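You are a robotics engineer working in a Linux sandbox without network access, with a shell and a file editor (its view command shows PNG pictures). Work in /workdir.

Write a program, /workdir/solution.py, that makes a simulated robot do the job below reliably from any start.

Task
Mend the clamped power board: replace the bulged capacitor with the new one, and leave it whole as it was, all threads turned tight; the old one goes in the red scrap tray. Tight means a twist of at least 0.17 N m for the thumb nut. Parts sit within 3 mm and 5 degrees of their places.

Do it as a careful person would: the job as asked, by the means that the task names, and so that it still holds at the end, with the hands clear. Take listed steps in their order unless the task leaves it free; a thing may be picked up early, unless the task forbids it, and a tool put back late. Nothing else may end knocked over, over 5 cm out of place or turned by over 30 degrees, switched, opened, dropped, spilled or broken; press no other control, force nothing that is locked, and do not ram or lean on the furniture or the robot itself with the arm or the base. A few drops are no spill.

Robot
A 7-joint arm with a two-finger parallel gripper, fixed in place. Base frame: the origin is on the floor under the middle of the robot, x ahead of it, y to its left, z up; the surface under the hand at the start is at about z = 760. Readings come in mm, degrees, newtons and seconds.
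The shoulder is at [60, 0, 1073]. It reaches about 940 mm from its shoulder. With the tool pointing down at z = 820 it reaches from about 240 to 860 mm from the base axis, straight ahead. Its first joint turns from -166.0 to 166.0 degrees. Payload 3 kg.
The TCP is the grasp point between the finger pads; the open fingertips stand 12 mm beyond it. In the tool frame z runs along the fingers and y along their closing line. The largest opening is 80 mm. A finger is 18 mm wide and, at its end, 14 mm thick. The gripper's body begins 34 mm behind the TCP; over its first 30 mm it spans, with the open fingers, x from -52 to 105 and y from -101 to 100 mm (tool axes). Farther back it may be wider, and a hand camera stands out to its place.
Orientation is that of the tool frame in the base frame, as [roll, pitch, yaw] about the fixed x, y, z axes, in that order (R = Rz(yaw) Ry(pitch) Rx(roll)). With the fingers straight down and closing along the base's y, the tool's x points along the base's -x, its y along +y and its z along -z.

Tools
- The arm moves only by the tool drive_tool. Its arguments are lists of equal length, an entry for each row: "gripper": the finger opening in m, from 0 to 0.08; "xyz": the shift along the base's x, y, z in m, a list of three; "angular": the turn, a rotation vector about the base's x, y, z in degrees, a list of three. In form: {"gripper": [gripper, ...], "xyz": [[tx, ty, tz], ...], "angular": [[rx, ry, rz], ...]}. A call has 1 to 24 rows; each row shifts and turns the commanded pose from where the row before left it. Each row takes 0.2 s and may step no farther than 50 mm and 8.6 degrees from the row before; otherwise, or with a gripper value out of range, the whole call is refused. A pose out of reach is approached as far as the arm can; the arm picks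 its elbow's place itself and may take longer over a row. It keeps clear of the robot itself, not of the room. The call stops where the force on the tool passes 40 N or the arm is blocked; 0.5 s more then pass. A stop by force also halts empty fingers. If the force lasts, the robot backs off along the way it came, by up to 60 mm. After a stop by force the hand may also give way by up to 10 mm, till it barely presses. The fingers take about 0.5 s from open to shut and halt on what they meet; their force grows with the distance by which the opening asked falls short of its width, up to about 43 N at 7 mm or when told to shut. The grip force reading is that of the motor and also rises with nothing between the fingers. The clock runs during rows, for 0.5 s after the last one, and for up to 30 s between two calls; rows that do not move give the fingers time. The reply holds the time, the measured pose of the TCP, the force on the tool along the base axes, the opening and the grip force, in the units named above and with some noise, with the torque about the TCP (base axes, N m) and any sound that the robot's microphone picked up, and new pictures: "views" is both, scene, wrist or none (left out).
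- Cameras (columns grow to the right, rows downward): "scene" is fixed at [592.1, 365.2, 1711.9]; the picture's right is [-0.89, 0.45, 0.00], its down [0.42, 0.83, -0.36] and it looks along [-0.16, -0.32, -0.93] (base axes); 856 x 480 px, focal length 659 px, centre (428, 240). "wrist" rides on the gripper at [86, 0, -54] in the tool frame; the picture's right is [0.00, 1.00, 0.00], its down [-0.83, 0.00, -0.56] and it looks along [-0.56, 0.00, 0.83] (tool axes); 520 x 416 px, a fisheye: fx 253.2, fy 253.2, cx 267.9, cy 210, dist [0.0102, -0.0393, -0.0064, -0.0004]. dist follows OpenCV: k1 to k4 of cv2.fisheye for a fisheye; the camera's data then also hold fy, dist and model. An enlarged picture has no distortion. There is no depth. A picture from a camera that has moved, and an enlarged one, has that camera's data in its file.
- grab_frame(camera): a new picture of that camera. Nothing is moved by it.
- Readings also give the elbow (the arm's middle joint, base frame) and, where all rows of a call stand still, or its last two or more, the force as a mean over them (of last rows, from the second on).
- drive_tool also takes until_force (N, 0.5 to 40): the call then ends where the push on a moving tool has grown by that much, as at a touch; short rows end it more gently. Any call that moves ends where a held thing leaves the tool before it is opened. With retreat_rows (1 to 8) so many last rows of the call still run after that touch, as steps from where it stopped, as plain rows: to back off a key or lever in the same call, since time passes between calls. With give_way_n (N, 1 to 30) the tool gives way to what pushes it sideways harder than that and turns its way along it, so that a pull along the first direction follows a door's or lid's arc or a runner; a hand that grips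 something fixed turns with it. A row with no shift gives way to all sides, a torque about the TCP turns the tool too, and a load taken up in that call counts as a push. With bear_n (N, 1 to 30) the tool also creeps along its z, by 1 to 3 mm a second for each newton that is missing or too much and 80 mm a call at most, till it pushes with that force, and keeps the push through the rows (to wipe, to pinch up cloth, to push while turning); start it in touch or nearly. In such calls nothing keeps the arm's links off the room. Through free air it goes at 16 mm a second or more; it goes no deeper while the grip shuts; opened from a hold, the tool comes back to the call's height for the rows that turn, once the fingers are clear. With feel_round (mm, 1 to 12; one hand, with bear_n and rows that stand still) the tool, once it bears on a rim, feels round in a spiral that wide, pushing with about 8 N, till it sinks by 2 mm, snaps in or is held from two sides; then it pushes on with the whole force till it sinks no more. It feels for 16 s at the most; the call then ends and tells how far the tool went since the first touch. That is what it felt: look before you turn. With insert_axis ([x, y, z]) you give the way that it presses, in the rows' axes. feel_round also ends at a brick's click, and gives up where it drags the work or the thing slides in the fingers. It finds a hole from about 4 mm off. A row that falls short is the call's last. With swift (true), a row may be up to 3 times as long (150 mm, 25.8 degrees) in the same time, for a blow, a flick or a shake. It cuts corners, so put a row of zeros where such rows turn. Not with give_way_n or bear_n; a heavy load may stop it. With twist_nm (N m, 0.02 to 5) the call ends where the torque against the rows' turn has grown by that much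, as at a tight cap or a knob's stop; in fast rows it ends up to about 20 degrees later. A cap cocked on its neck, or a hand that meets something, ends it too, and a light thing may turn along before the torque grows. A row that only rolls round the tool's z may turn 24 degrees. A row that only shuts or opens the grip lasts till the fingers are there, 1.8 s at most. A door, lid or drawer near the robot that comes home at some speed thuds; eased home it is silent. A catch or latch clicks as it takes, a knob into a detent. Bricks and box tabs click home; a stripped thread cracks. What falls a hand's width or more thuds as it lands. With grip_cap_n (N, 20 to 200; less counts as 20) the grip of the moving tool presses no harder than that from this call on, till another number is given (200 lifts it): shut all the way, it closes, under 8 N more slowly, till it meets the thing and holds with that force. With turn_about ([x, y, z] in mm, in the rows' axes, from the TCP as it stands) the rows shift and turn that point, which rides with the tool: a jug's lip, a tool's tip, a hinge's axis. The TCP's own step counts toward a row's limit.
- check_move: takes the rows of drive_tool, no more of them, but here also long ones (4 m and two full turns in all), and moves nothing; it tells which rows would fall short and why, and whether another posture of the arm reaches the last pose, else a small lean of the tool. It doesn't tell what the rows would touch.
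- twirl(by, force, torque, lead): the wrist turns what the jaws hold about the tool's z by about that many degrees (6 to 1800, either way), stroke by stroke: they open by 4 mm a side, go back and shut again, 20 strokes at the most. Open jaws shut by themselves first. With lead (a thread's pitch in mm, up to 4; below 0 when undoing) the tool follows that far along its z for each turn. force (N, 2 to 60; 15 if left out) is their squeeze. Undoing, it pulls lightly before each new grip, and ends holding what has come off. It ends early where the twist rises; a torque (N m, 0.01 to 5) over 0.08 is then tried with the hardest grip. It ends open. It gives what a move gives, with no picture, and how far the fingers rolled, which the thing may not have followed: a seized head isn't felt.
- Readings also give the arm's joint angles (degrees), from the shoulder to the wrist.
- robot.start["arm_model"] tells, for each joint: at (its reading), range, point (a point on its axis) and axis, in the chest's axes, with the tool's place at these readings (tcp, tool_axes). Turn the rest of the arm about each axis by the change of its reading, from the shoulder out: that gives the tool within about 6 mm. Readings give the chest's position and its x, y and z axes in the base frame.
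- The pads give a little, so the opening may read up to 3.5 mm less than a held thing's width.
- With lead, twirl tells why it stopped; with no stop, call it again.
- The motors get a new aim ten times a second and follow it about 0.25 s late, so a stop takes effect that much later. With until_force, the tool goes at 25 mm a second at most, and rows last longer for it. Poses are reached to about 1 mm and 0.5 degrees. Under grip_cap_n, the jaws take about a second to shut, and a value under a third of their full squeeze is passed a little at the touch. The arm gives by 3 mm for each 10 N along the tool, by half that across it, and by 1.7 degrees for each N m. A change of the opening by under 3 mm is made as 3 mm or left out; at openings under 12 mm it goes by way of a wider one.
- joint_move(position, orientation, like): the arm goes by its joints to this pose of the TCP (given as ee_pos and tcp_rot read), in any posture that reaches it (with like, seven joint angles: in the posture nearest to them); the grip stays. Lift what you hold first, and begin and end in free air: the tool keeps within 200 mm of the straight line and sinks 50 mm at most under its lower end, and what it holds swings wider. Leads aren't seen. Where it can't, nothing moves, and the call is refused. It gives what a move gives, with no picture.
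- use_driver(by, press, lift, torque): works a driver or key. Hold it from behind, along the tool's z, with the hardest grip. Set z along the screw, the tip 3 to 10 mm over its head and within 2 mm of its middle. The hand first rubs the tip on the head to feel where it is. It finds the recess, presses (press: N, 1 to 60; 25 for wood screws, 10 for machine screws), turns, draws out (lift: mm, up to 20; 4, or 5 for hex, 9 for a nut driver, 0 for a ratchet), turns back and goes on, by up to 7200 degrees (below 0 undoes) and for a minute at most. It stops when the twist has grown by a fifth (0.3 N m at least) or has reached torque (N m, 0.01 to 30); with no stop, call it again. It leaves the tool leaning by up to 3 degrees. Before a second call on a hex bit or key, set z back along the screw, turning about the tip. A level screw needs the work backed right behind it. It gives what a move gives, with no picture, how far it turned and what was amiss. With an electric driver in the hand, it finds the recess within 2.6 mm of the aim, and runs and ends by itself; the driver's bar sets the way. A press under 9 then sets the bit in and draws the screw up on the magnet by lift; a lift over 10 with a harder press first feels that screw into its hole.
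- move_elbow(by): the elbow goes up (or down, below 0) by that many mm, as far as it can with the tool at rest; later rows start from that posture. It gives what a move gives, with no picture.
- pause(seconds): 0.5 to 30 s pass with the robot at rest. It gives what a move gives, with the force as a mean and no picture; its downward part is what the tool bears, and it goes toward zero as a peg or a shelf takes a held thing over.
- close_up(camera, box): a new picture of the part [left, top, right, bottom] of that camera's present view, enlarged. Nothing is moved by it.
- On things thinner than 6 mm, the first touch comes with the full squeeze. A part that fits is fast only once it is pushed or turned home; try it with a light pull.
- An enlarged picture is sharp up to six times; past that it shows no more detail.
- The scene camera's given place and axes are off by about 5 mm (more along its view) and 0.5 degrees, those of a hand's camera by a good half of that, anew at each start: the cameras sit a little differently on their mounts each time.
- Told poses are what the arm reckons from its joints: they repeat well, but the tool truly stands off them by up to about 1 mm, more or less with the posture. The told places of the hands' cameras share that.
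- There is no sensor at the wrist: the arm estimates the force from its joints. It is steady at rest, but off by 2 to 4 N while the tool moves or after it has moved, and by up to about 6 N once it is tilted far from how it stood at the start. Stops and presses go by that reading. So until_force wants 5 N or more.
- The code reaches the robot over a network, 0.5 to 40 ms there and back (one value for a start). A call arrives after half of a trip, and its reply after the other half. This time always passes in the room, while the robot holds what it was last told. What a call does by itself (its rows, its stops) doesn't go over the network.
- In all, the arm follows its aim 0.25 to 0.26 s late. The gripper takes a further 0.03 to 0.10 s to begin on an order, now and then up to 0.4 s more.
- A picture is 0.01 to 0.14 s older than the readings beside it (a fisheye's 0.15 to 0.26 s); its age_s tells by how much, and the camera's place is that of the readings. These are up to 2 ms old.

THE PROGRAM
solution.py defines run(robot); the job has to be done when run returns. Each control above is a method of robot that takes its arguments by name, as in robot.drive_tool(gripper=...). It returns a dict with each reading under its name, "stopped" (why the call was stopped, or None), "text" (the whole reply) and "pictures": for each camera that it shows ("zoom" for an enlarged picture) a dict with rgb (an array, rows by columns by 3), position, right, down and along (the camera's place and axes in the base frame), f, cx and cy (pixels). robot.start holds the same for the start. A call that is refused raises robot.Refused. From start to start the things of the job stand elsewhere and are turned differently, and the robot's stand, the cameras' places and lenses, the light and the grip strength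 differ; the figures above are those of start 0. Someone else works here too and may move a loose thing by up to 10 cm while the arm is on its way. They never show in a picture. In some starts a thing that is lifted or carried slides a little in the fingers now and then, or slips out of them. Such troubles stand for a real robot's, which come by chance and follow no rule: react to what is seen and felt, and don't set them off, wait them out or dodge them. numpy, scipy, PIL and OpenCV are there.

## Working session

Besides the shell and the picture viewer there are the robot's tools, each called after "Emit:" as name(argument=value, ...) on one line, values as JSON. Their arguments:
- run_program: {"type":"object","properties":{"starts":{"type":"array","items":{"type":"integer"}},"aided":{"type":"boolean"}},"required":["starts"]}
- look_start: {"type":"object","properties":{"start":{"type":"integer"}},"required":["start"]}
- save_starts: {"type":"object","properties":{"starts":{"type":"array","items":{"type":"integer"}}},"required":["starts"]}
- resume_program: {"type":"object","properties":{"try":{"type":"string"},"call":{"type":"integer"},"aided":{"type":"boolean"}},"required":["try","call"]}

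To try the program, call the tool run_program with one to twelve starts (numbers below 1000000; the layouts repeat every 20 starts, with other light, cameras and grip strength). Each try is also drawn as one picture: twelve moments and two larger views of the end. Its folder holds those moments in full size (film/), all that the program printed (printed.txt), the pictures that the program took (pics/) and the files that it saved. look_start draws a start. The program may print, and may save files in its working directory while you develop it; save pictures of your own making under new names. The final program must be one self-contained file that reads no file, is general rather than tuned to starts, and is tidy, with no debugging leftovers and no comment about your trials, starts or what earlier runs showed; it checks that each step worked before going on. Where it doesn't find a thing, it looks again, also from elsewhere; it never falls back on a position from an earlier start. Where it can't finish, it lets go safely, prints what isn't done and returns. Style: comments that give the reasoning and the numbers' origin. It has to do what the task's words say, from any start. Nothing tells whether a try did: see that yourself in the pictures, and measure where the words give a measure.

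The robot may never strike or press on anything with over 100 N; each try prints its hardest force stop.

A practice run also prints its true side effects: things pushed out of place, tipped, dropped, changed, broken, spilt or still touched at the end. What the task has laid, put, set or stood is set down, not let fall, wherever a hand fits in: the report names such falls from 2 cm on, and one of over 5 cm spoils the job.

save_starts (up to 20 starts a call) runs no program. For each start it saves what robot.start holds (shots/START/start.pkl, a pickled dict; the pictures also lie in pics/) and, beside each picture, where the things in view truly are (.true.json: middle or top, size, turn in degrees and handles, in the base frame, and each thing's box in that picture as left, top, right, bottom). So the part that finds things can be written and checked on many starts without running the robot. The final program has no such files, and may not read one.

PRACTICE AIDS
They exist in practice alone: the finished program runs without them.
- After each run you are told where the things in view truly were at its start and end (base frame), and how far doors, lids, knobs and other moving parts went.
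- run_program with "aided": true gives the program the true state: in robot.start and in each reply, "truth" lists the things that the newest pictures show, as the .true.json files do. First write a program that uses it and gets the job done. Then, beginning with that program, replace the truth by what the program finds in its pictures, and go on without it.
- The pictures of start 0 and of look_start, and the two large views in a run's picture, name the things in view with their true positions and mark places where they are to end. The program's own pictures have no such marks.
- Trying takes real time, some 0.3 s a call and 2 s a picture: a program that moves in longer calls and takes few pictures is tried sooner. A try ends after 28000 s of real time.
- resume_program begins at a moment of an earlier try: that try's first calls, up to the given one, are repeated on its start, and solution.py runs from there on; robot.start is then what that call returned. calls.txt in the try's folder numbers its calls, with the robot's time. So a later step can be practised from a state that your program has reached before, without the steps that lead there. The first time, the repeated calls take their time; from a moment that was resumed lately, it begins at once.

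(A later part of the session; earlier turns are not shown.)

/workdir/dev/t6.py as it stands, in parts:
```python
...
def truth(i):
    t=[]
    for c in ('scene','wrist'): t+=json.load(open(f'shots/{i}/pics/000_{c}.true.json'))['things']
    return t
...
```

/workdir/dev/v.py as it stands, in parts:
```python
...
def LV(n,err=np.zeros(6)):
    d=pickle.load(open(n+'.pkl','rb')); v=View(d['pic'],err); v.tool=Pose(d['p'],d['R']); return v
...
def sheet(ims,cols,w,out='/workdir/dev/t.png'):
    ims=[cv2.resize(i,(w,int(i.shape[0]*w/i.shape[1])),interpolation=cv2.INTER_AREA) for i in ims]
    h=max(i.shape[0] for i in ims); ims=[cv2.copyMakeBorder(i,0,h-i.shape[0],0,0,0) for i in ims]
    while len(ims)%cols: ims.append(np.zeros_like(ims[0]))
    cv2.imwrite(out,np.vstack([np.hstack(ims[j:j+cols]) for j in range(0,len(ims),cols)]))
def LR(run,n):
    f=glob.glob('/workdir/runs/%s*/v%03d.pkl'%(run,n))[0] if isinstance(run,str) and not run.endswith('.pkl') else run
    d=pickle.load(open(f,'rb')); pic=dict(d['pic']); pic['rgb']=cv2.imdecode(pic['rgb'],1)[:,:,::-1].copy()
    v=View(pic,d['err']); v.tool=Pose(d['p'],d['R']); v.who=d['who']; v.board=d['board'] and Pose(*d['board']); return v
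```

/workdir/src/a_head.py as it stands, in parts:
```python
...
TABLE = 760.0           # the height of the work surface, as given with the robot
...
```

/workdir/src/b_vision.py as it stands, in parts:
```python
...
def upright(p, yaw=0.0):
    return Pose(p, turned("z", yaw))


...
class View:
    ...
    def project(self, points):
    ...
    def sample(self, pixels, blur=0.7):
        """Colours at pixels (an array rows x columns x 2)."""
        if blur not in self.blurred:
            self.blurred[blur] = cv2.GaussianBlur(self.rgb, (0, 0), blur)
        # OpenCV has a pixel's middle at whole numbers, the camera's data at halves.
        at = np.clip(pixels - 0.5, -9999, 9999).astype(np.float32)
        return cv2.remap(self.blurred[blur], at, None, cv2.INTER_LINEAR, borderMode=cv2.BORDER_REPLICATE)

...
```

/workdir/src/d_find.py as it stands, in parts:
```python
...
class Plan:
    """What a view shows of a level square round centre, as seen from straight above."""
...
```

View /workdir/dev/t.png

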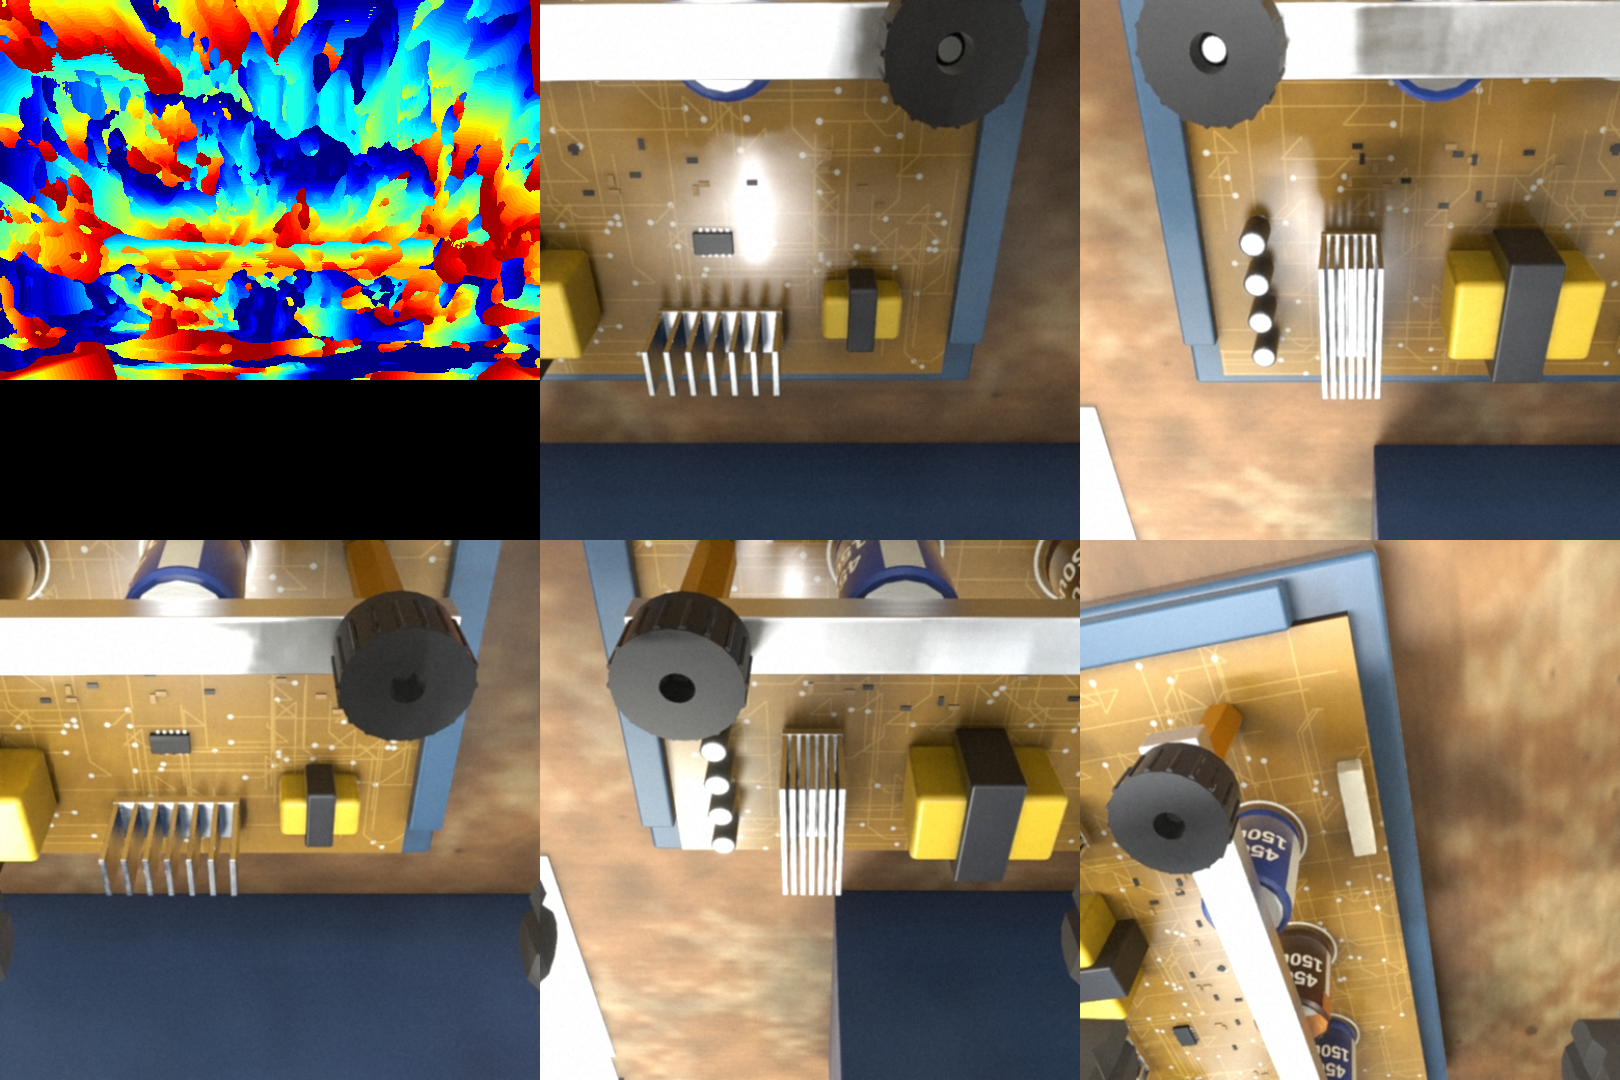

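```bash
cd /workdir && cat > dev/t14.py <<'E'
exec(open('/workdir/dev/v.py').read())
vs=[LR('026',k) for k in range(12)]; B=vs[0].board; k=520/540
def tri(i,a,j,b): return least_squares(lambda x:np.r_[vs[i].project(B(x))-np.array(a)*k,vs[j].project(B(x))-np.array(b)*k],[0,80,50]).x.round()
def on(i,a,z): return least_squares(lambda x:vs[i].project(B([*x,z]))-np.array(a)*k,[0,50]).x.round()
print('hsA',tri(1,(103,352),5,(101,319)),tri(1,(237,395),5,(235,354)))
print('small tr',tri(1,(333,350),5,(332,305)),tri(1,(359,336),5,(357,293)),on(1,(284,282),30),on(1,(310,268),30))
print('hsB',tri(3,(240,269),7,(240,250)),tri(3,(299,398),7,(301,353)))
print('big tr',tri(3,(428,266),7,(430,245)),tri(3,(458,381),7,(462,341)),tri(3,(371,357),7,(371,317)),tri(3,(508,357),7,(510,317)))
print('caps',tri(3,(172,243),7,(173,210)),tri(3,(183,356),7,(182,303)))
print('conn',[on(9,p,38) for p in ((260,230),(278,228),(297,313),(275,315))],on(9,(258,221),30))
print('cab',on(3,(295,445),0),'frame',on(3,(118,380),26),on(9,(295,8),26),on(9,(205,45),34),on(9,(212,80),34),on(9,(268,72),30),on(1,(410,343),34),on(1,(440,343),34))
print('ic',on(1,(153,230),33),on(1,(193,255),33))
# holder recess
v=LR('018_start9',144); import re
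c=v.board(np.array([248.,43,16]))
ims=[]
for z in (16,10):
    p=Plan(v,c,40,0.15,TABLE+z); im=np.ascontiguousarray(p.rgb[:,:,::-1].astype(np.uint8))
    for r in (8,12.5,15): cv2.circle(im,(267,267),int(r/.15),(0,255,0),1)
    ims.append(im)
w=LR('018_start9',149); ims.append(np.ascontiguousarray(LR('016',161).data['rgb'][:,:,::-1]))
sheet(ims,3,520)
E
python dev/t14.py
```

```text
hsA [-21.  83.  55.] [-59.  99.  55.]
small tr [-89.  91.  44.] [-97.  86.  43.] [-74.  74.] [-82.  69.]
hsB [78. 57. 55.] [ 61. 102.  54.]
big tr [27. 57. 52.] [13. 94. 55.] [40. 88. 51.] [-2. 88. 51.]
caps [98. 56. 40.] [99. 95. 39.]
conn [array([ 76., -31.]), array([ 76., -36.]), array([ 45., -37.]), array([ 46., -30.])] [ 75. -30.]
cab [ 59. 171.] frame [125. 115.] [129. -49.] [126. -26.] [118. -26.] [116. -40.] [-115.   94.] [-125.   94.]
ic [-35.  55.] [-46.  63.]
```

View /workdir/dev/t.png

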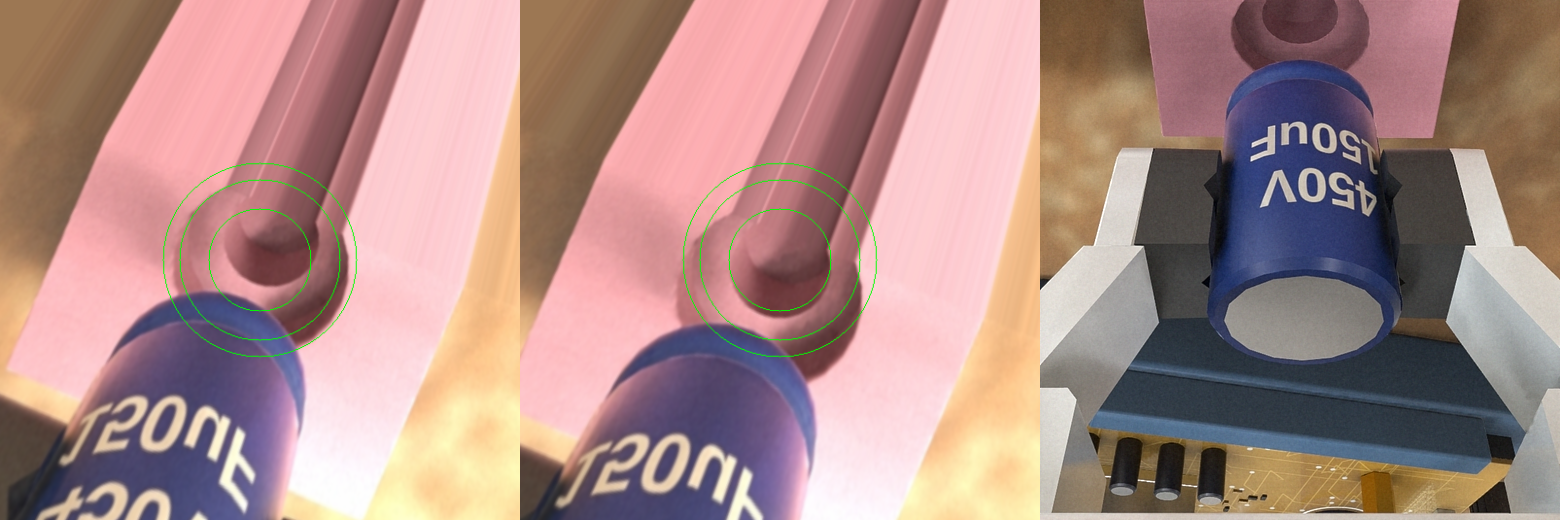

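```bash
cd /workdir && cat > dev/t15.py <<'E'
exec(open('/workdir/dev/v.py').read())
ims=[]
vs=[]
for d in sorted(glob.glob('runs/018*')):
    for f in sorted(glob.glob(d+'/v0[0-3]*.pkl')):
        if 'overview<survey' in pickle.load(open(f,'rb'))['who']: last=f
    v=LR(last,0); vs.append((d,v,v.board))
for d in sorted(glob.glob('runs/013_*')):
    T=json.load(open(d+'/truth.json')); bar=[t for t in T if t['name']=='hold-down bar'][0]
    vs.append((d,LV(d+'/over'),upright([*bar['centre'][:2],760],bar['yaw'])))
for d,v,B in vs:
    X,Y=np.meshgrid(np.arange(-400,440,3.),np.arange(200,-220,-3.))
    px=v.project(B(np.dstack([X,Y,0*X]))); c=v.sample(px,1.0); l=np.log(c+10); w=l[...,0]-l[...,2]
    wood=np.median(w[(Y<-65)&(Y>-100)&(abs(X)<150)]); body=np.log(np.median(v.rgb[385:405,200:330].reshape(-1,3),0)+10); grey=body[0]-body[2]
    rel=(w-grey)/(wood-grey)
    prof=np.median(rel[:,abs(X[0])<150],axis=1); ys=Y[:,0]
    edge=ys[(ys<-70)&(prof<0.4)][0]
    print(d[5:],'wood %.2f grey %.2f'%(wood,grey),'floor %.2f'%np.median(rel[(Y<-150)&(Y>-180)&(abs(X)<150)]),'wood min %.2f'%np.percentile(rel[(Y<-65)&(Y>-125)&(abs(X)<280)],3),'edge',edge)
    ims.append(np.where((rel>0.4)[...,None],c[...,::-1],(255,0,255)).astype(np.uint8))
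sheet(ims,5,300)
E
python dev/t15.py
```

```text
018_start10 wood 0.51 grey 0.11 floor -0.23 wood min 0.81 edge -142.0
018_start11 wood 0.68 grey 0.27 floor -0.24 wood min 0.74 edge -142.0
018_start12 wood 0.49 grey 0.08 floor -0.17 wood min 0.83 edge -142.0
018_start13 wood 0.48 grey 0.11 floor -0.22 wood min 0.79 edge -142.0
018_start14 wood 0.49 grey 0.13 floor -0.25 wood min 0.75 edge -142.0
018_start15 wood 0.49 grey 0.13 floor -0.29 wood min 0.76 edge -142.0
018_start2 wood 0.63 grey 0.25 floor -0.26 wood min 0.76 edge -142.0
018_start4 wood 0.44 grey 0.07 floor -0.25 wood min 0.74 edge -142.0
018_start6 wood 0.13 grey -0.25 floor -0.19 wood min 0.75 edge -142.0
018_start7 wood 0.50 grey 0.13 floor -0.41 wood min 0.72 edge -139.0
018_start8 wood 0.51 grey 0.10 floor -0.15 wood min 0.30 edge -142.0
018_start9 wood 0.59 grey 0.17 floor -0.18 wood min 0.80 edge -142.0
013_start21 wood 0.43 grey 0.07 floor -0.28 wood min 0.77 edge -142.0
013_start22 wood 0.60 grey 0.23 floor -0.21 wood min 0.81 edge -142.0
013_start23 wood 0.42 grey 0.02 floor -0.11 wood min 0.80 edge -142.0
013_start24 wood 0.41 grey 0.06 floor -0.31 wood min 0.73 edge -142.0
013_start25 wood 0.52 grey 0.19 floor -0.41 wood min 0.76 edge -142.0
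013_start27 wood 0.50 grey 0.12 floor -0.29 wood min 0.78 edge -142.0
013_start29 wood 0.46 grey 0.12 floor -0.33 wood min 0.80 edge -142.0
013_start30 wood 0.52 grey 0.17 floor -0.28 wood min 0.78 edge -142.0
013_start33 wood 0.53 grey 0.21 floor -0.35 wood min 0.72 edge -151.0
013_start34 wood 0.59 grey 0.25 floor -0.36 wood min 0.80 edge -139.0
013_start37 wood 0.47 grey 0.12 floor -0.33 wood min -0.18 edge -139.0
013_start38 wood 0.54 grey 0.16 floor -0.17 wood min 0.33 edge -136.0
```

View /workdir/dev/t.png

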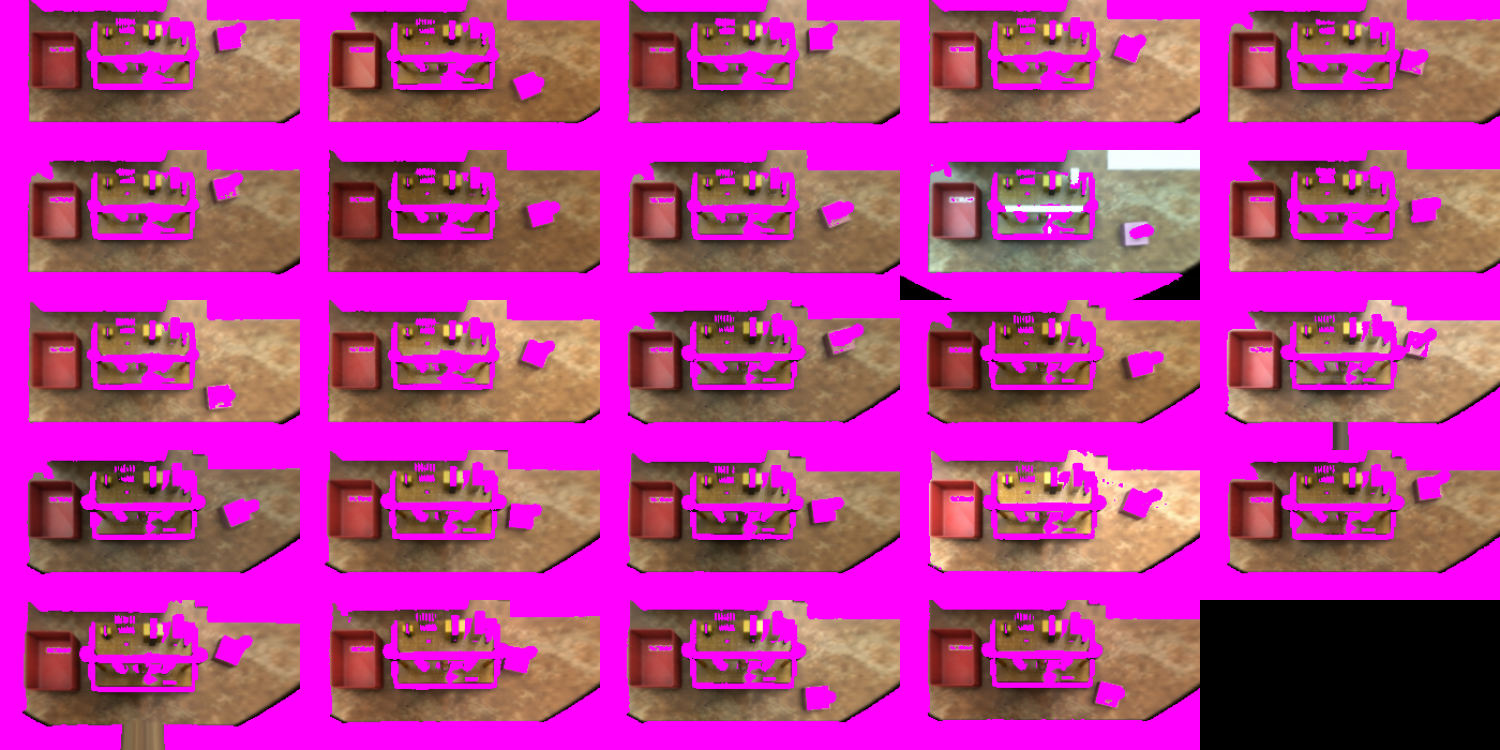

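```bash
cd /workdir; wc -l src/* dev/*.py dev/*.sh; cat src/a_head.py src/b_vision.py
```

```text
    30 src/a_head.py
   230 src/b_vision.py
    53 src/c_shapes.py
    99 src/d_find.py
   134 src/f_arm.py
   500 src/g_job.py
    28 dev/e1.py
    30 dev/e10.py
    23 dev/e11.py
    23 dev/e2.py
    20 dev/e3.py
    53 dev/e4.py
    22 dev/e5.py
    22 dev/e6.py
    22 dev/e7.py
    18 dev/e8.py
     8 dev/e9.py
    61 dev/harness.py
    70 dev/lib0.py
    23 dev/meas.py
    10 dev/mont.py
    24 dev/ortho.py
     3 dev/pv.py
  1107 dev/sol_018.py
    23 dev/t1.py
     9 dev/t10.py
    12 dev/t11.py
     5 dev/t12.py
    15 dev/t13.py
    22 dev/t14.py
    20 dev/t15.py
    25 dev/t2.py
    31 dev/t3.py
    18 dev/t4.py
    12 dev/t5.py
    15 dev/t6.py
    16 dev/t7.py
    14 dev/t8.py
    22 dev/t9.py
    16 dev/tab.py
    12 dev/tile.py
    19 dev/v.py
     5 dev/lg.sh
     5 dev/mk.sh
  2929 total
"""Mends the clamped power board.

The two thumb nuts are undone, the hold-down bar is lifted off, the bulged capacitor goes into
the red tray, the new one is pressed into its socket, and bar and nuts go back on.

The scene camera only tells roughly where the board is. All else is measured with the hand's
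camera, by fitting the parts' outlines to its pictures. Its mount is calibrated on the nuts first.
Lengths are in mm, angles in degrees, forces in N.

The board's frame has its origin on the table under the middle of the bar, x along the bar and
y toward the board's tall parts. A part's frame has its origin in the middle of its top face.
"""

import cv2
import numpy as np
from scipy.optimize import least_squares
from scipy.spatial.transform import Rotation

TABLE = 760.0           # the height of the work surface, as given with the robot

# The sizes of the parts and their heights over the table, measured in close-up pictures.
STUD_X = 94.0           # the studs stand this far to each side of the board's origin
SOCKETS_X = (-52.0, 0.0, 52.0)
PCB_TOP, CAP_TOP, BAR_TOP, STUD_TOP, NUT_TOP = 30.0, 66.0, 74.0, 83.0, 88.0
NUT_HEIGHT, BAR_HEIGHT, CAP_HEIGHT, PIN_LENGTH = 14.0, 8.0, 36.0, 5.0
NUT_WIDTH, BAR_WIDTH, CAP_WIDTH, BAR_LENGTH = 24.0, 13.0, 25.0, 212.0
HOLDER_TOP, CAP_TOP_IN_HOLDER = 16.0, 46.0
TRAY_FLOOR, TRAY_RIM = 4.0, 30.0


# ---------------------------------------------------------------- geometry

UP = np.array([0.0, 0.0, 1.0])


def turned(axis, degrees):
    return Rotation.from_euler(axis, degrees, degrees=True).as_matrix()


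def wrap(degrees):
    return (degrees + 180.0) % 360.0 - 180.0


def unit(v):
    return v / np.linalg.norm(v, axis=-1, keepdims=True)


class Pose:
    """A rigid frame: origin p and axes R (columns), both given in its parent frame."""

    def __init__(self, p=(0, 0, 0), R=None):
        self.p = np.array(p, float)
        self.R = np.eye(3) if R is None else R

    def __call__(self, points):
        return np.asarray(points, float) @ self.R.T + self.p

    def __mul__(self, other):
        return Pose(self(other.p), self.R @ other.R)

    def inverse(self):
        return Pose(-self.R.T @ self.p, self.R.T)

    def shifted(self, by):
        return Pose(self.p + by, self.R)

    def nudged(self, step):
        """Shifted (mm) and turned (rotation vector, degrees) in its own axes."""
        return self * Pose(step[:3], Rotation.from_rotvec(step[3:], degrees=True).as_matrix())

    @property
    def yaw(self):
        return np.degrees(np.arctan2(self.R[1, 0], self.R[0, 0]))

    @property
    def tilt(self):
        """The angle between its z and the vertical, whichever end is up."""
        return np.degrees(np.arccos(min(1.0, abs(self.R[2, 2]))))


def upright(p, yaw=0.0):
    return Pose(p, turned("z", yaw))


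def hand_at(p, heading):
    """The tool with its fingers down and its x (the camera's side) toward the heading."""
    return Pose(p, turned("z", heading) @ np.diag([1.0, -1.0, -1.0]))


# ---------------------------------------------------------------- pictures

class View:
    """A picture with its camera; mount_error corrects the camera's told pose."""

    def __init__(self, picture, mount_error=np.zeros(6)):
        self.data = picture
        self.rgb = picture["rgb"].astype(np.float32)
        axes = np.column_stack([picture[k] for k in ("right", "down", "along")])
        self.told = Pose(picture["position"], Rotation.from_matrix(axes).as_matrix())
        self.camera = self.told.nudged(mount_error)
        self.focal = np.array([picture["f"], picture.get("fy", picture["f"])])
        self.centre = np.array([picture["cx"], picture["cy"]])
        self.blurred = {}

    def project(self, points):
        local = self.camera.inverse()(points)
        xy, z = local[..., :2], local[..., 2:]
        if self.data.get("model") == "fisheye":
            r = np.maximum(np.linalg.norm(xy, axis=-1, keepdims=True), 1e-9)
            # The lens shows nothing past 1.25 rad, and its polynomial folds back there.
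            a = np.arctan2(r, z)
            bent = a * np.polyval([*self.data["dist"][::-1], 1.0], a * a)
            xy = xy * np.where(a < 1.25, bent, 9.0) / r
        else:
            xy = xy / np.maximum(z, 1e-3)
        return xy * self.focal + self.centre

    def shows(self, pixels, margin=2):
        size = np.array(self.rgb.shape[1::-1])
        return np.all((pixels >= margin) & (pixels < size - margin), axis=-1)

    def sample(self, pixels, blur=0.7):
        """Colours at pixels (an array rows x columns x 2)."""
        if blur not in self.blurred:
            self.blurred[blur] = cv2.GaussianBlur(self.rgb, (0, 0), blur)
        # OpenCV has a pixel's middle at whole numbers, the camera's data at halves.
        at = np.clip(pixels - 0.5, -9999, 9999).astype(np.float32)
        return cv2.remap(self.blurred[blur], at, None, cv2.INTER_LINEAR, borderMode=cv2.BORDER_REPLICATE)

    def colours(self, points, blur=0.7):
        """Colours at a list of points in the room, and which of them lie in the picture."""
        pixels = self.project(points)
        return self.sample(pixels[None], blur)[0], self.shows(pixels)


# ---------------------------------------------------------------- outlines

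class Edge:
    """Points of a part's outline with their tangents. Seen from the camera, the side to the
    right of the tangent is brighter (sign 1), darker (-1) or just different (0)."""

    def __init__(self, name, points, tangents, sign):
        self.name, self.points, self.tangents, self.sign = name, points, tangents, sign


def arc(name, radius, centre, sign, middle=0.0, half=180.0, n=40):
    """A level arc, counterclockwise from above, so that its right side is the outside."""
    a = np.radians(middle + half * ((np.arange(n) + 0.5) * 2 / n - 1))
    out = np.column_stack([np.cos(a), np.sin(a), 0 * a])
    return Edge(name, np.add(centre, radius * out), np.cross(UP, out), sign)


def line(name, start, end, sign, n=16):
    points = np.linspace(start, end, n)
    return Edge(name, points, np.tile(unit(points[-1] - points[0]), (n, 1)), sign)


def polar(radius, degrees, z):
    return np.array([radius * np.cos(np.radians(degrees)), radius * np.sin(np.radians(degrees)), z])


def bearing(point):
    return np.degrees(np.arctan2(point[1], point[0]))


class Outline:
    """A shape's edges as one view shows them at one pose, flattened into arrays."""

    def __init__(self, view, shape, pose):
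        edges = shape(pose.inverse()(view.camera.p))
        names = np.concatenate([[e.name] * len(e.points) for e in edges])
        signs = np.concatenate([[e.sign] * len(e.points) for e in edges])
        points = np.vstack([e.points for e in edges])
        pixels = view.project(pose(points))
        along = view.project(pose(points + 0.1 * np.vstack([e.tangents for e in edges]))) - pixels
        seen = view.shows(pixels)
        along = along[seen]
        self.view, self.all_names = view, names
        self.names, self.signs, self.points, self.pixels = names[seen], signs[seen], points[seen], pixels[seen]
        self.normals = unit(np.column_stack([-along[:, 1], along[:, 0]]))

    def contrast(self, shifts, width):
        """The step in colour across each edge point, moved by shifts (points x tries x 2).
        It is taken relative to the brightness there, so that it doesn't depend on the light."""
        at = self.pixels[:, None] + shifts
        across = width * self.normals[:, None]
        right, left = self.view.sample(at + across, 0.6 * width), self.view.sample(at - across, 0.6 * width)
        step, signs = right - left, self.signs[:, None]
        size = np.where(signs == 0, np.sqrt((step ** 2).mean(axis=2)), signs * step.mean(axis=2))
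        return size, size / (25.0 + 0.5 * (right + left).mean(axis=2))

    def matches(self, reach):
        """For each point: how far along its normal the picture's edge lies, and how clear it is."""
        offsets = np.linspace(-reach, reach, 4 * int(reach) + 1)
        size, relative = self.contrast(self.normals[:, None] * offsets[:, None], max(1.2, reach / 6))
        peak = (size[:, 1:-1] >= size[:, :-2]) & (size[:, 1:-1] > size[:, 2:])
        clear = np.clip(relative[:, 1:-1], 0, None)
        clear = peak * clear / (clear + 0.15)
        best = np.argmax(clear * (1 - 0.5 * (offsets[1:-1] / reach) ** 2), axis=1)
        rows = np.arange(len(best))
        a, b, c = (size[rows, best + k] for k in range(3))
        fraction = np.clip(0.5 * (a - c) / np.minimum(a - 2 * b + c, -1e-6), -1, 1)
        clear = clear[rows, best]
        # Grain and shading give steps of a few percent; they don't count as edges.
        return offsets[best + 1] + fraction * (offsets[1] - offsets[0]), np.where(clear > 0.2, clear, 0.0)


def best_shift(view, shape, pose, reach):
    """Slides the outline over the picture by up to reach mm; gives the pose where it fits best."""
    outline = Outline(view, shape, pose)
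    if len(outline.points) < 10:
        return pose, 0.0
    mm = np.linalg.norm(pose.p - view.camera.p) / view.focal[0]
    stride = max(1.0, round(reach / mm / 22))
    steps = np.arange(-reach / mm, reach / mm + stride, stride)
    shifts = np.stack(np.meshgrid(steps, steps), axis=-1).reshape(1, -1, 2)
    relative = outline.contrast(shifts, max(1.2, stride))[1]
    score = (relative / (np.abs(relative) + 0.15)).sum(axis=0) / len(outline.all_names)
    # The pixel shift is turned into a level shift, as things lie on level surfaces.
    slope = (view.project(pose.p + np.eye(3)[:2]) - view.project(pose.p)).T
    shift = np.linalg.lstsq(slope, shifts[0, np.argmax(score)], rcond=None)[0]
    return pose.shifted([*shift, 0.0]), score.max()


class Fit:
    """Pulls a shape's outline onto the edges in one or more views. slack tells how far the
    pose may well be from the guess: mm along and degrees about its own axes, 0 for fixed."""

    def __init__(self, views, shape, guess, slack, reaches=(14, 10, 7, 5, 3, 3, 2)):
        slack = np.array(slack, float)
        free = np.eye(6)[slack > 0] * slack
        x = np.zeros(len(free))
        for reach in reaches:
            self.outlines = [Outline(view, shape, guess.nudged(x @ free)) for view in views]
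            self.outlines = [o for o in self.outlines if len(o.points) >= 10]
            if not self.outlines:
                self.pose, self.share, self.shares = guess, 0.0, {}
                return
            offsets, clear = map(np.concatenate, zip(*(o.matches(reach) for o in self.outlines)))
            slopes = np.column_stack([self.moved(guess.nudged(x @ free + 0.01 * unit(f))) * 100 * np.linalg.norm(f)
                                      for f in free])
            step = np.zeros(len(free))
            for _ in range(5):
                # Edge points err together, so each one counts as if it were good to 2 px only.
                weights = clear / (1 + ((offsets - slopes @ step) / (0.3 * reach)) ** 2) ** 2 / 4
                weighted = slopes.T * weights
                step = np.linalg.solve(weighted @ slopes + np.eye(len(free)), weighted @ offsets - x)
            x = x + step
        self.pose = guess.nudged(x @ free)
        self.misses = offsets - slopes @ step
        on_edge = (clear > 0) & (np.abs(self.misses) < 1.5)
        names = np.concatenate([o.names for o in self.outlines])
        all_names = np.concatenate([o.all_names for o in self.outlines])
        self.share = on_edge.sum() / len(all_names)
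        self.shares = {n: on_edge[names == n].sum() / (all_names == n).sum() for n in set(all_names)}

    def moved(self, pose):
        """How far the outlines' points go along their normals when the shape takes this pose."""
        return np.concatenate([((o.view.project(pose(o.points)) - o.pixels) * o.normals).sum(axis=1)
                               for o in self.outlines])
```

```bash
cd /workdir; cat src/c_shapes.py src/d_find.py
```

```text
# A shape gives the edges that can be seen from a place (eye) in the part's own frame.

def nut_shape(eye):
    near = bearing(eye)
    return [arc("hole", 3.19, (0, 0, 0), 1, n=32),
            arc("rim", 11.9, (0, 0, 0), 0, near + 180, 70, 28),
            arc("rim", 11.9, (0, 0, 0), 0, near, 70, 24),
            arc("foot", 11.9, (0, 0, -NUT_HEIGHT), 0, near, 50, 24)]


def cap_top_shape(eye):
    """A capacitor's top, whichever way it is turned: a bright disc in a blue rim."""
    near = bearing(eye)
    return [arc("disc", 10.1, (0, 0, 0), -1, n=42),
            arc("rim", 11.5, (0, 0, 0), 0, near + 180, 35, 10),
            arc("rim", 12.43, (0, 0, -1), 0, near, 115, 30)]


def cap_shape(eye, foot=False):
    """The disc has 14 flat sides, which fix the turn finely; the stripe on the -y side tells
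    which way the keyed pins point. The foot shows only once it is out of the holder."""
    near, radius = bearing(eye), 12.43
    side = np.degrees(np.arccos(min(1.0, radius / np.hypot(*eye[:2]))))
    corners = [polar(10.26, k * 360 / 14, 0) for k in range(15)]
    edges = [line("disc", 0.85 * a + 0.15 * b, 0.15 * a + 0.85 * b, -1, 4) for a, b in zip(corners, corners[1:])]
    edges += cap_top_shape(eye)[1:]
    edges += [line("side", polar(radius, near + side, -26), polar(radius, near + side, -4), 0, 10),
              line("side", polar(radius, near - side, -4), polar(radius, near - side, -26), 0, 10)]
    edges += [line("stripe", polar(radius, angle, -27), polar(radius, angle, -4), sign)
              for angle, sign in ((-108.6, 1), (-71.4, -1)) if abs(wrap(angle - near)) < 50]
    if foot:
        edges += [arc("foot", radius, (0, 0, -34.8), 0, near, 60, 24)]
    return edges


def held_cap_shape(eye):
    return cap_shape(eye, foot=True)


def socket_shape(eye):
    """The white ring printed round the socket, and its three keyed holes."""
    edges = [arc("ring", 13.7, (0, 0, 0), 1, n=48), arc("ring", 14.6, (0, 0, 0), -1, n=48)]
    return edges + [arc("holes", 1.2, (x, y, 0.2), 1, n=12) for x, y in ((5, 0), (-5, 0), (0, 6))]


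def bar_shape(eye):
    """The edges are rounded, so the outline lies half a millimetre under the top."""
    x, y, z = BAR_LENGTH / 2, BAR_WIDTH / 2, -0.5
    edges = [line("side", (2 - x, -y, z), (x - 2, -y, z), 0, 80), line("side", (x - 2, y, z), (2 - x, y, z), 0, 80),
             line("end", (x, -5, z), (x, 5, z), 0, 10), line("end", (-x, 5, z), (-x, -5, z), 0, 10)]
    return edges + [arc("hole", 3.75, (side * STUD_X, 0, 0), 1, n=28) for side in (1, -1)]


# ---------------------------------------------------------------- rough finding

class Plan:
    """What a view shows of a level square round centre, as seen from straight above."""

    def __init__(self, view, centre, half, cell, z):
        steps = np.arange(-half, half + cell, cell)
        x, y = np.meshgrid(centre[0] + steps, centre[1] + steps)
        self.cell, self.points = cell, np.stack([x, y, np.full_like(x, z)], axis=-1)
        pixels = view.project(self.points)
        self.rgb = view.sample(pixels)
        # The fisheye's corners are black.
        self.seen = view.shows(pixels) & (self.rgb.max(axis=2) > 8)

    def mean_at(self, image, offsets):
        """For each cell, the mean of image at these offsets (mm) from it."""
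        cells = np.round(offsets[:, :2] / self.cell).astype(int)
        pad, n = np.abs(cells).max(), len(image)
        padded = np.pad(image, pad, mode="edge")
        return sum(padded[pad + j:pad + j + n, pad + i:pad + i + n] for i, j in cells) / len(cells)


def blueness(rgb):
    return (rgb[..., 2] - rgb[..., 0]) / (rgb[..., 2] + rgb[..., 0] + 20)


def lightness(rgb):
    return np.log(rgb.mean(axis=-1) + 10)


def grid(xs, ys, zs=(0.0,)):
    return np.stack(np.meshgrid(xs, ys, zs), axis=-1).reshape(-1, 3).astype(float)


def find_board(view, centre, half, cell, yaws):
    """The board's frame and a score up to 1. The board is known by the blue clamp frame round
    its golden face, and by the bright bar that ends in two dark nuts."""
    low = Plan(view, centre, half + 140, cell, TABLE + PCB_TOP)
    high = Plan(view, centre, half + 140, cell, TABLE + BAR_TOP + 4)
    blue = np.where(low.seen, np.clip(blueness(low.rgb), -0.2, 0.1), -0.05) / 0.3
    light = lightness(high.rgb)
    across, along = np.linspace(-100, 100, 6), np.linspace(-25, 95, 5)
    frame = np.vstack([grid(across, (-45, 115)), grid((-121, 121), along)])
    face = np.vstack([grid(across, (-32, 45)), grid((-108, 108), along)])
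    table = np.vstack([grid(across, (-66, 136)), grid((-144, 144), along)])
    best = (-np.inf, None)
    for yaw in yaws:
        turn = upright((0, 0, 0), yaw)
        ring = low.mean_at(blue, turn(frame)) - 0.5 * (low.mean_at(blue, turn(face)) + low.mean_at(blue, turn(table)))
        bar = high.mean_at(light, turn(grid(np.linspace(-70, 70, 8), (0,))))
        beside = high.mean_at(light, turn(grid(np.linspace(-70, 70, 4), (-18, 18))))
        nuts = np.maximum(*(high.mean_at(light, turn(grid((x - 6, x + 6), (-6, 6)))) for x in (STUD_X, -STUD_X)))
        # A board shows all three at once; other things show one or two at the most.
        signs = [np.tanh(np.maximum(s, 0)) for s in (2 * ring, 2.5 * (bar - beside), bar - nuts)]
        score = np.cbrt(signs[0] * signs[1] * signs[2]) * high.seen
        at = np.unravel_index(np.argmax(score), score.shape)
        if score[at] > best[0]:
            best = (score[at], upright([*low.points[at][:2], TABLE], yaw))
    return best


def hue_and_saturation(rgb):
    hsv = cv2.cvtColor(np.ascontiguousarray(rgb, np.float32), cv2.COLOR_RGB2HSV)
    return wrap(hsv[..., 0]), hsv[..., 1]


def patches(plan, mask):
    """The pose and the sides of the box round each patch in mask."""
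    mask = cv2.morphologyEx((mask & plan.seen).astype(np.uint8), cv2.MORPH_OPEN, np.ones((3, 3)))
    for patch in cv2.findContours(mask, cv2.RETR_EXTERNAL, cv2.CHAIN_APPROX_SIMPLE)[0]:
        (i, j), sides, angle = cv2.minAreaRect(patch)
        yield upright(plan.points[0, 0] + [i * plan.cell, j * plan.cell, 0], angle), np.array(sides) * plan.cell


def find_reddish(view, centre, height, size):
    """The pose and the sides of the red or pink box of about this size that is nearest to centre.
    In both colours green is low against red and blue together, be the light warm or cool."""
    plan = Plan(view, centre, 400, 2, TABLE + height)
    red, green, blue = np.moveaxis(np.log(plan.rgb + 10), 2, 0)
    found = [(pose, sides) for pose, sides in patches(plan, (red + blue - 2 * green > 0.18) & (red > green))
             if np.abs(np.sort(sides) / size - 1).max() < 0.3]
    return min(found, key=lambda f: np.linalg.norm((f[0].p - centre)[:2]), default=None)


def find_tray(view, centre):
    return find_reddish(view, centre, 0.7 * TRAY_RIM, (115, 140))


def find_holder(view, centre, tray):
    return find_reddish(view, centre, HOLDER_TOP, (60, 66))


def is_bare(view, points):
    """Whether the table shows at all these points."""
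    rgb, seen = view.colours(points, 1.0)
    hue, saturation = hue_and_saturation(rgb[None])
    return bool(np.all(seen & (hue > 16) & (hue < 50) & (saturation > 0.2)))
```

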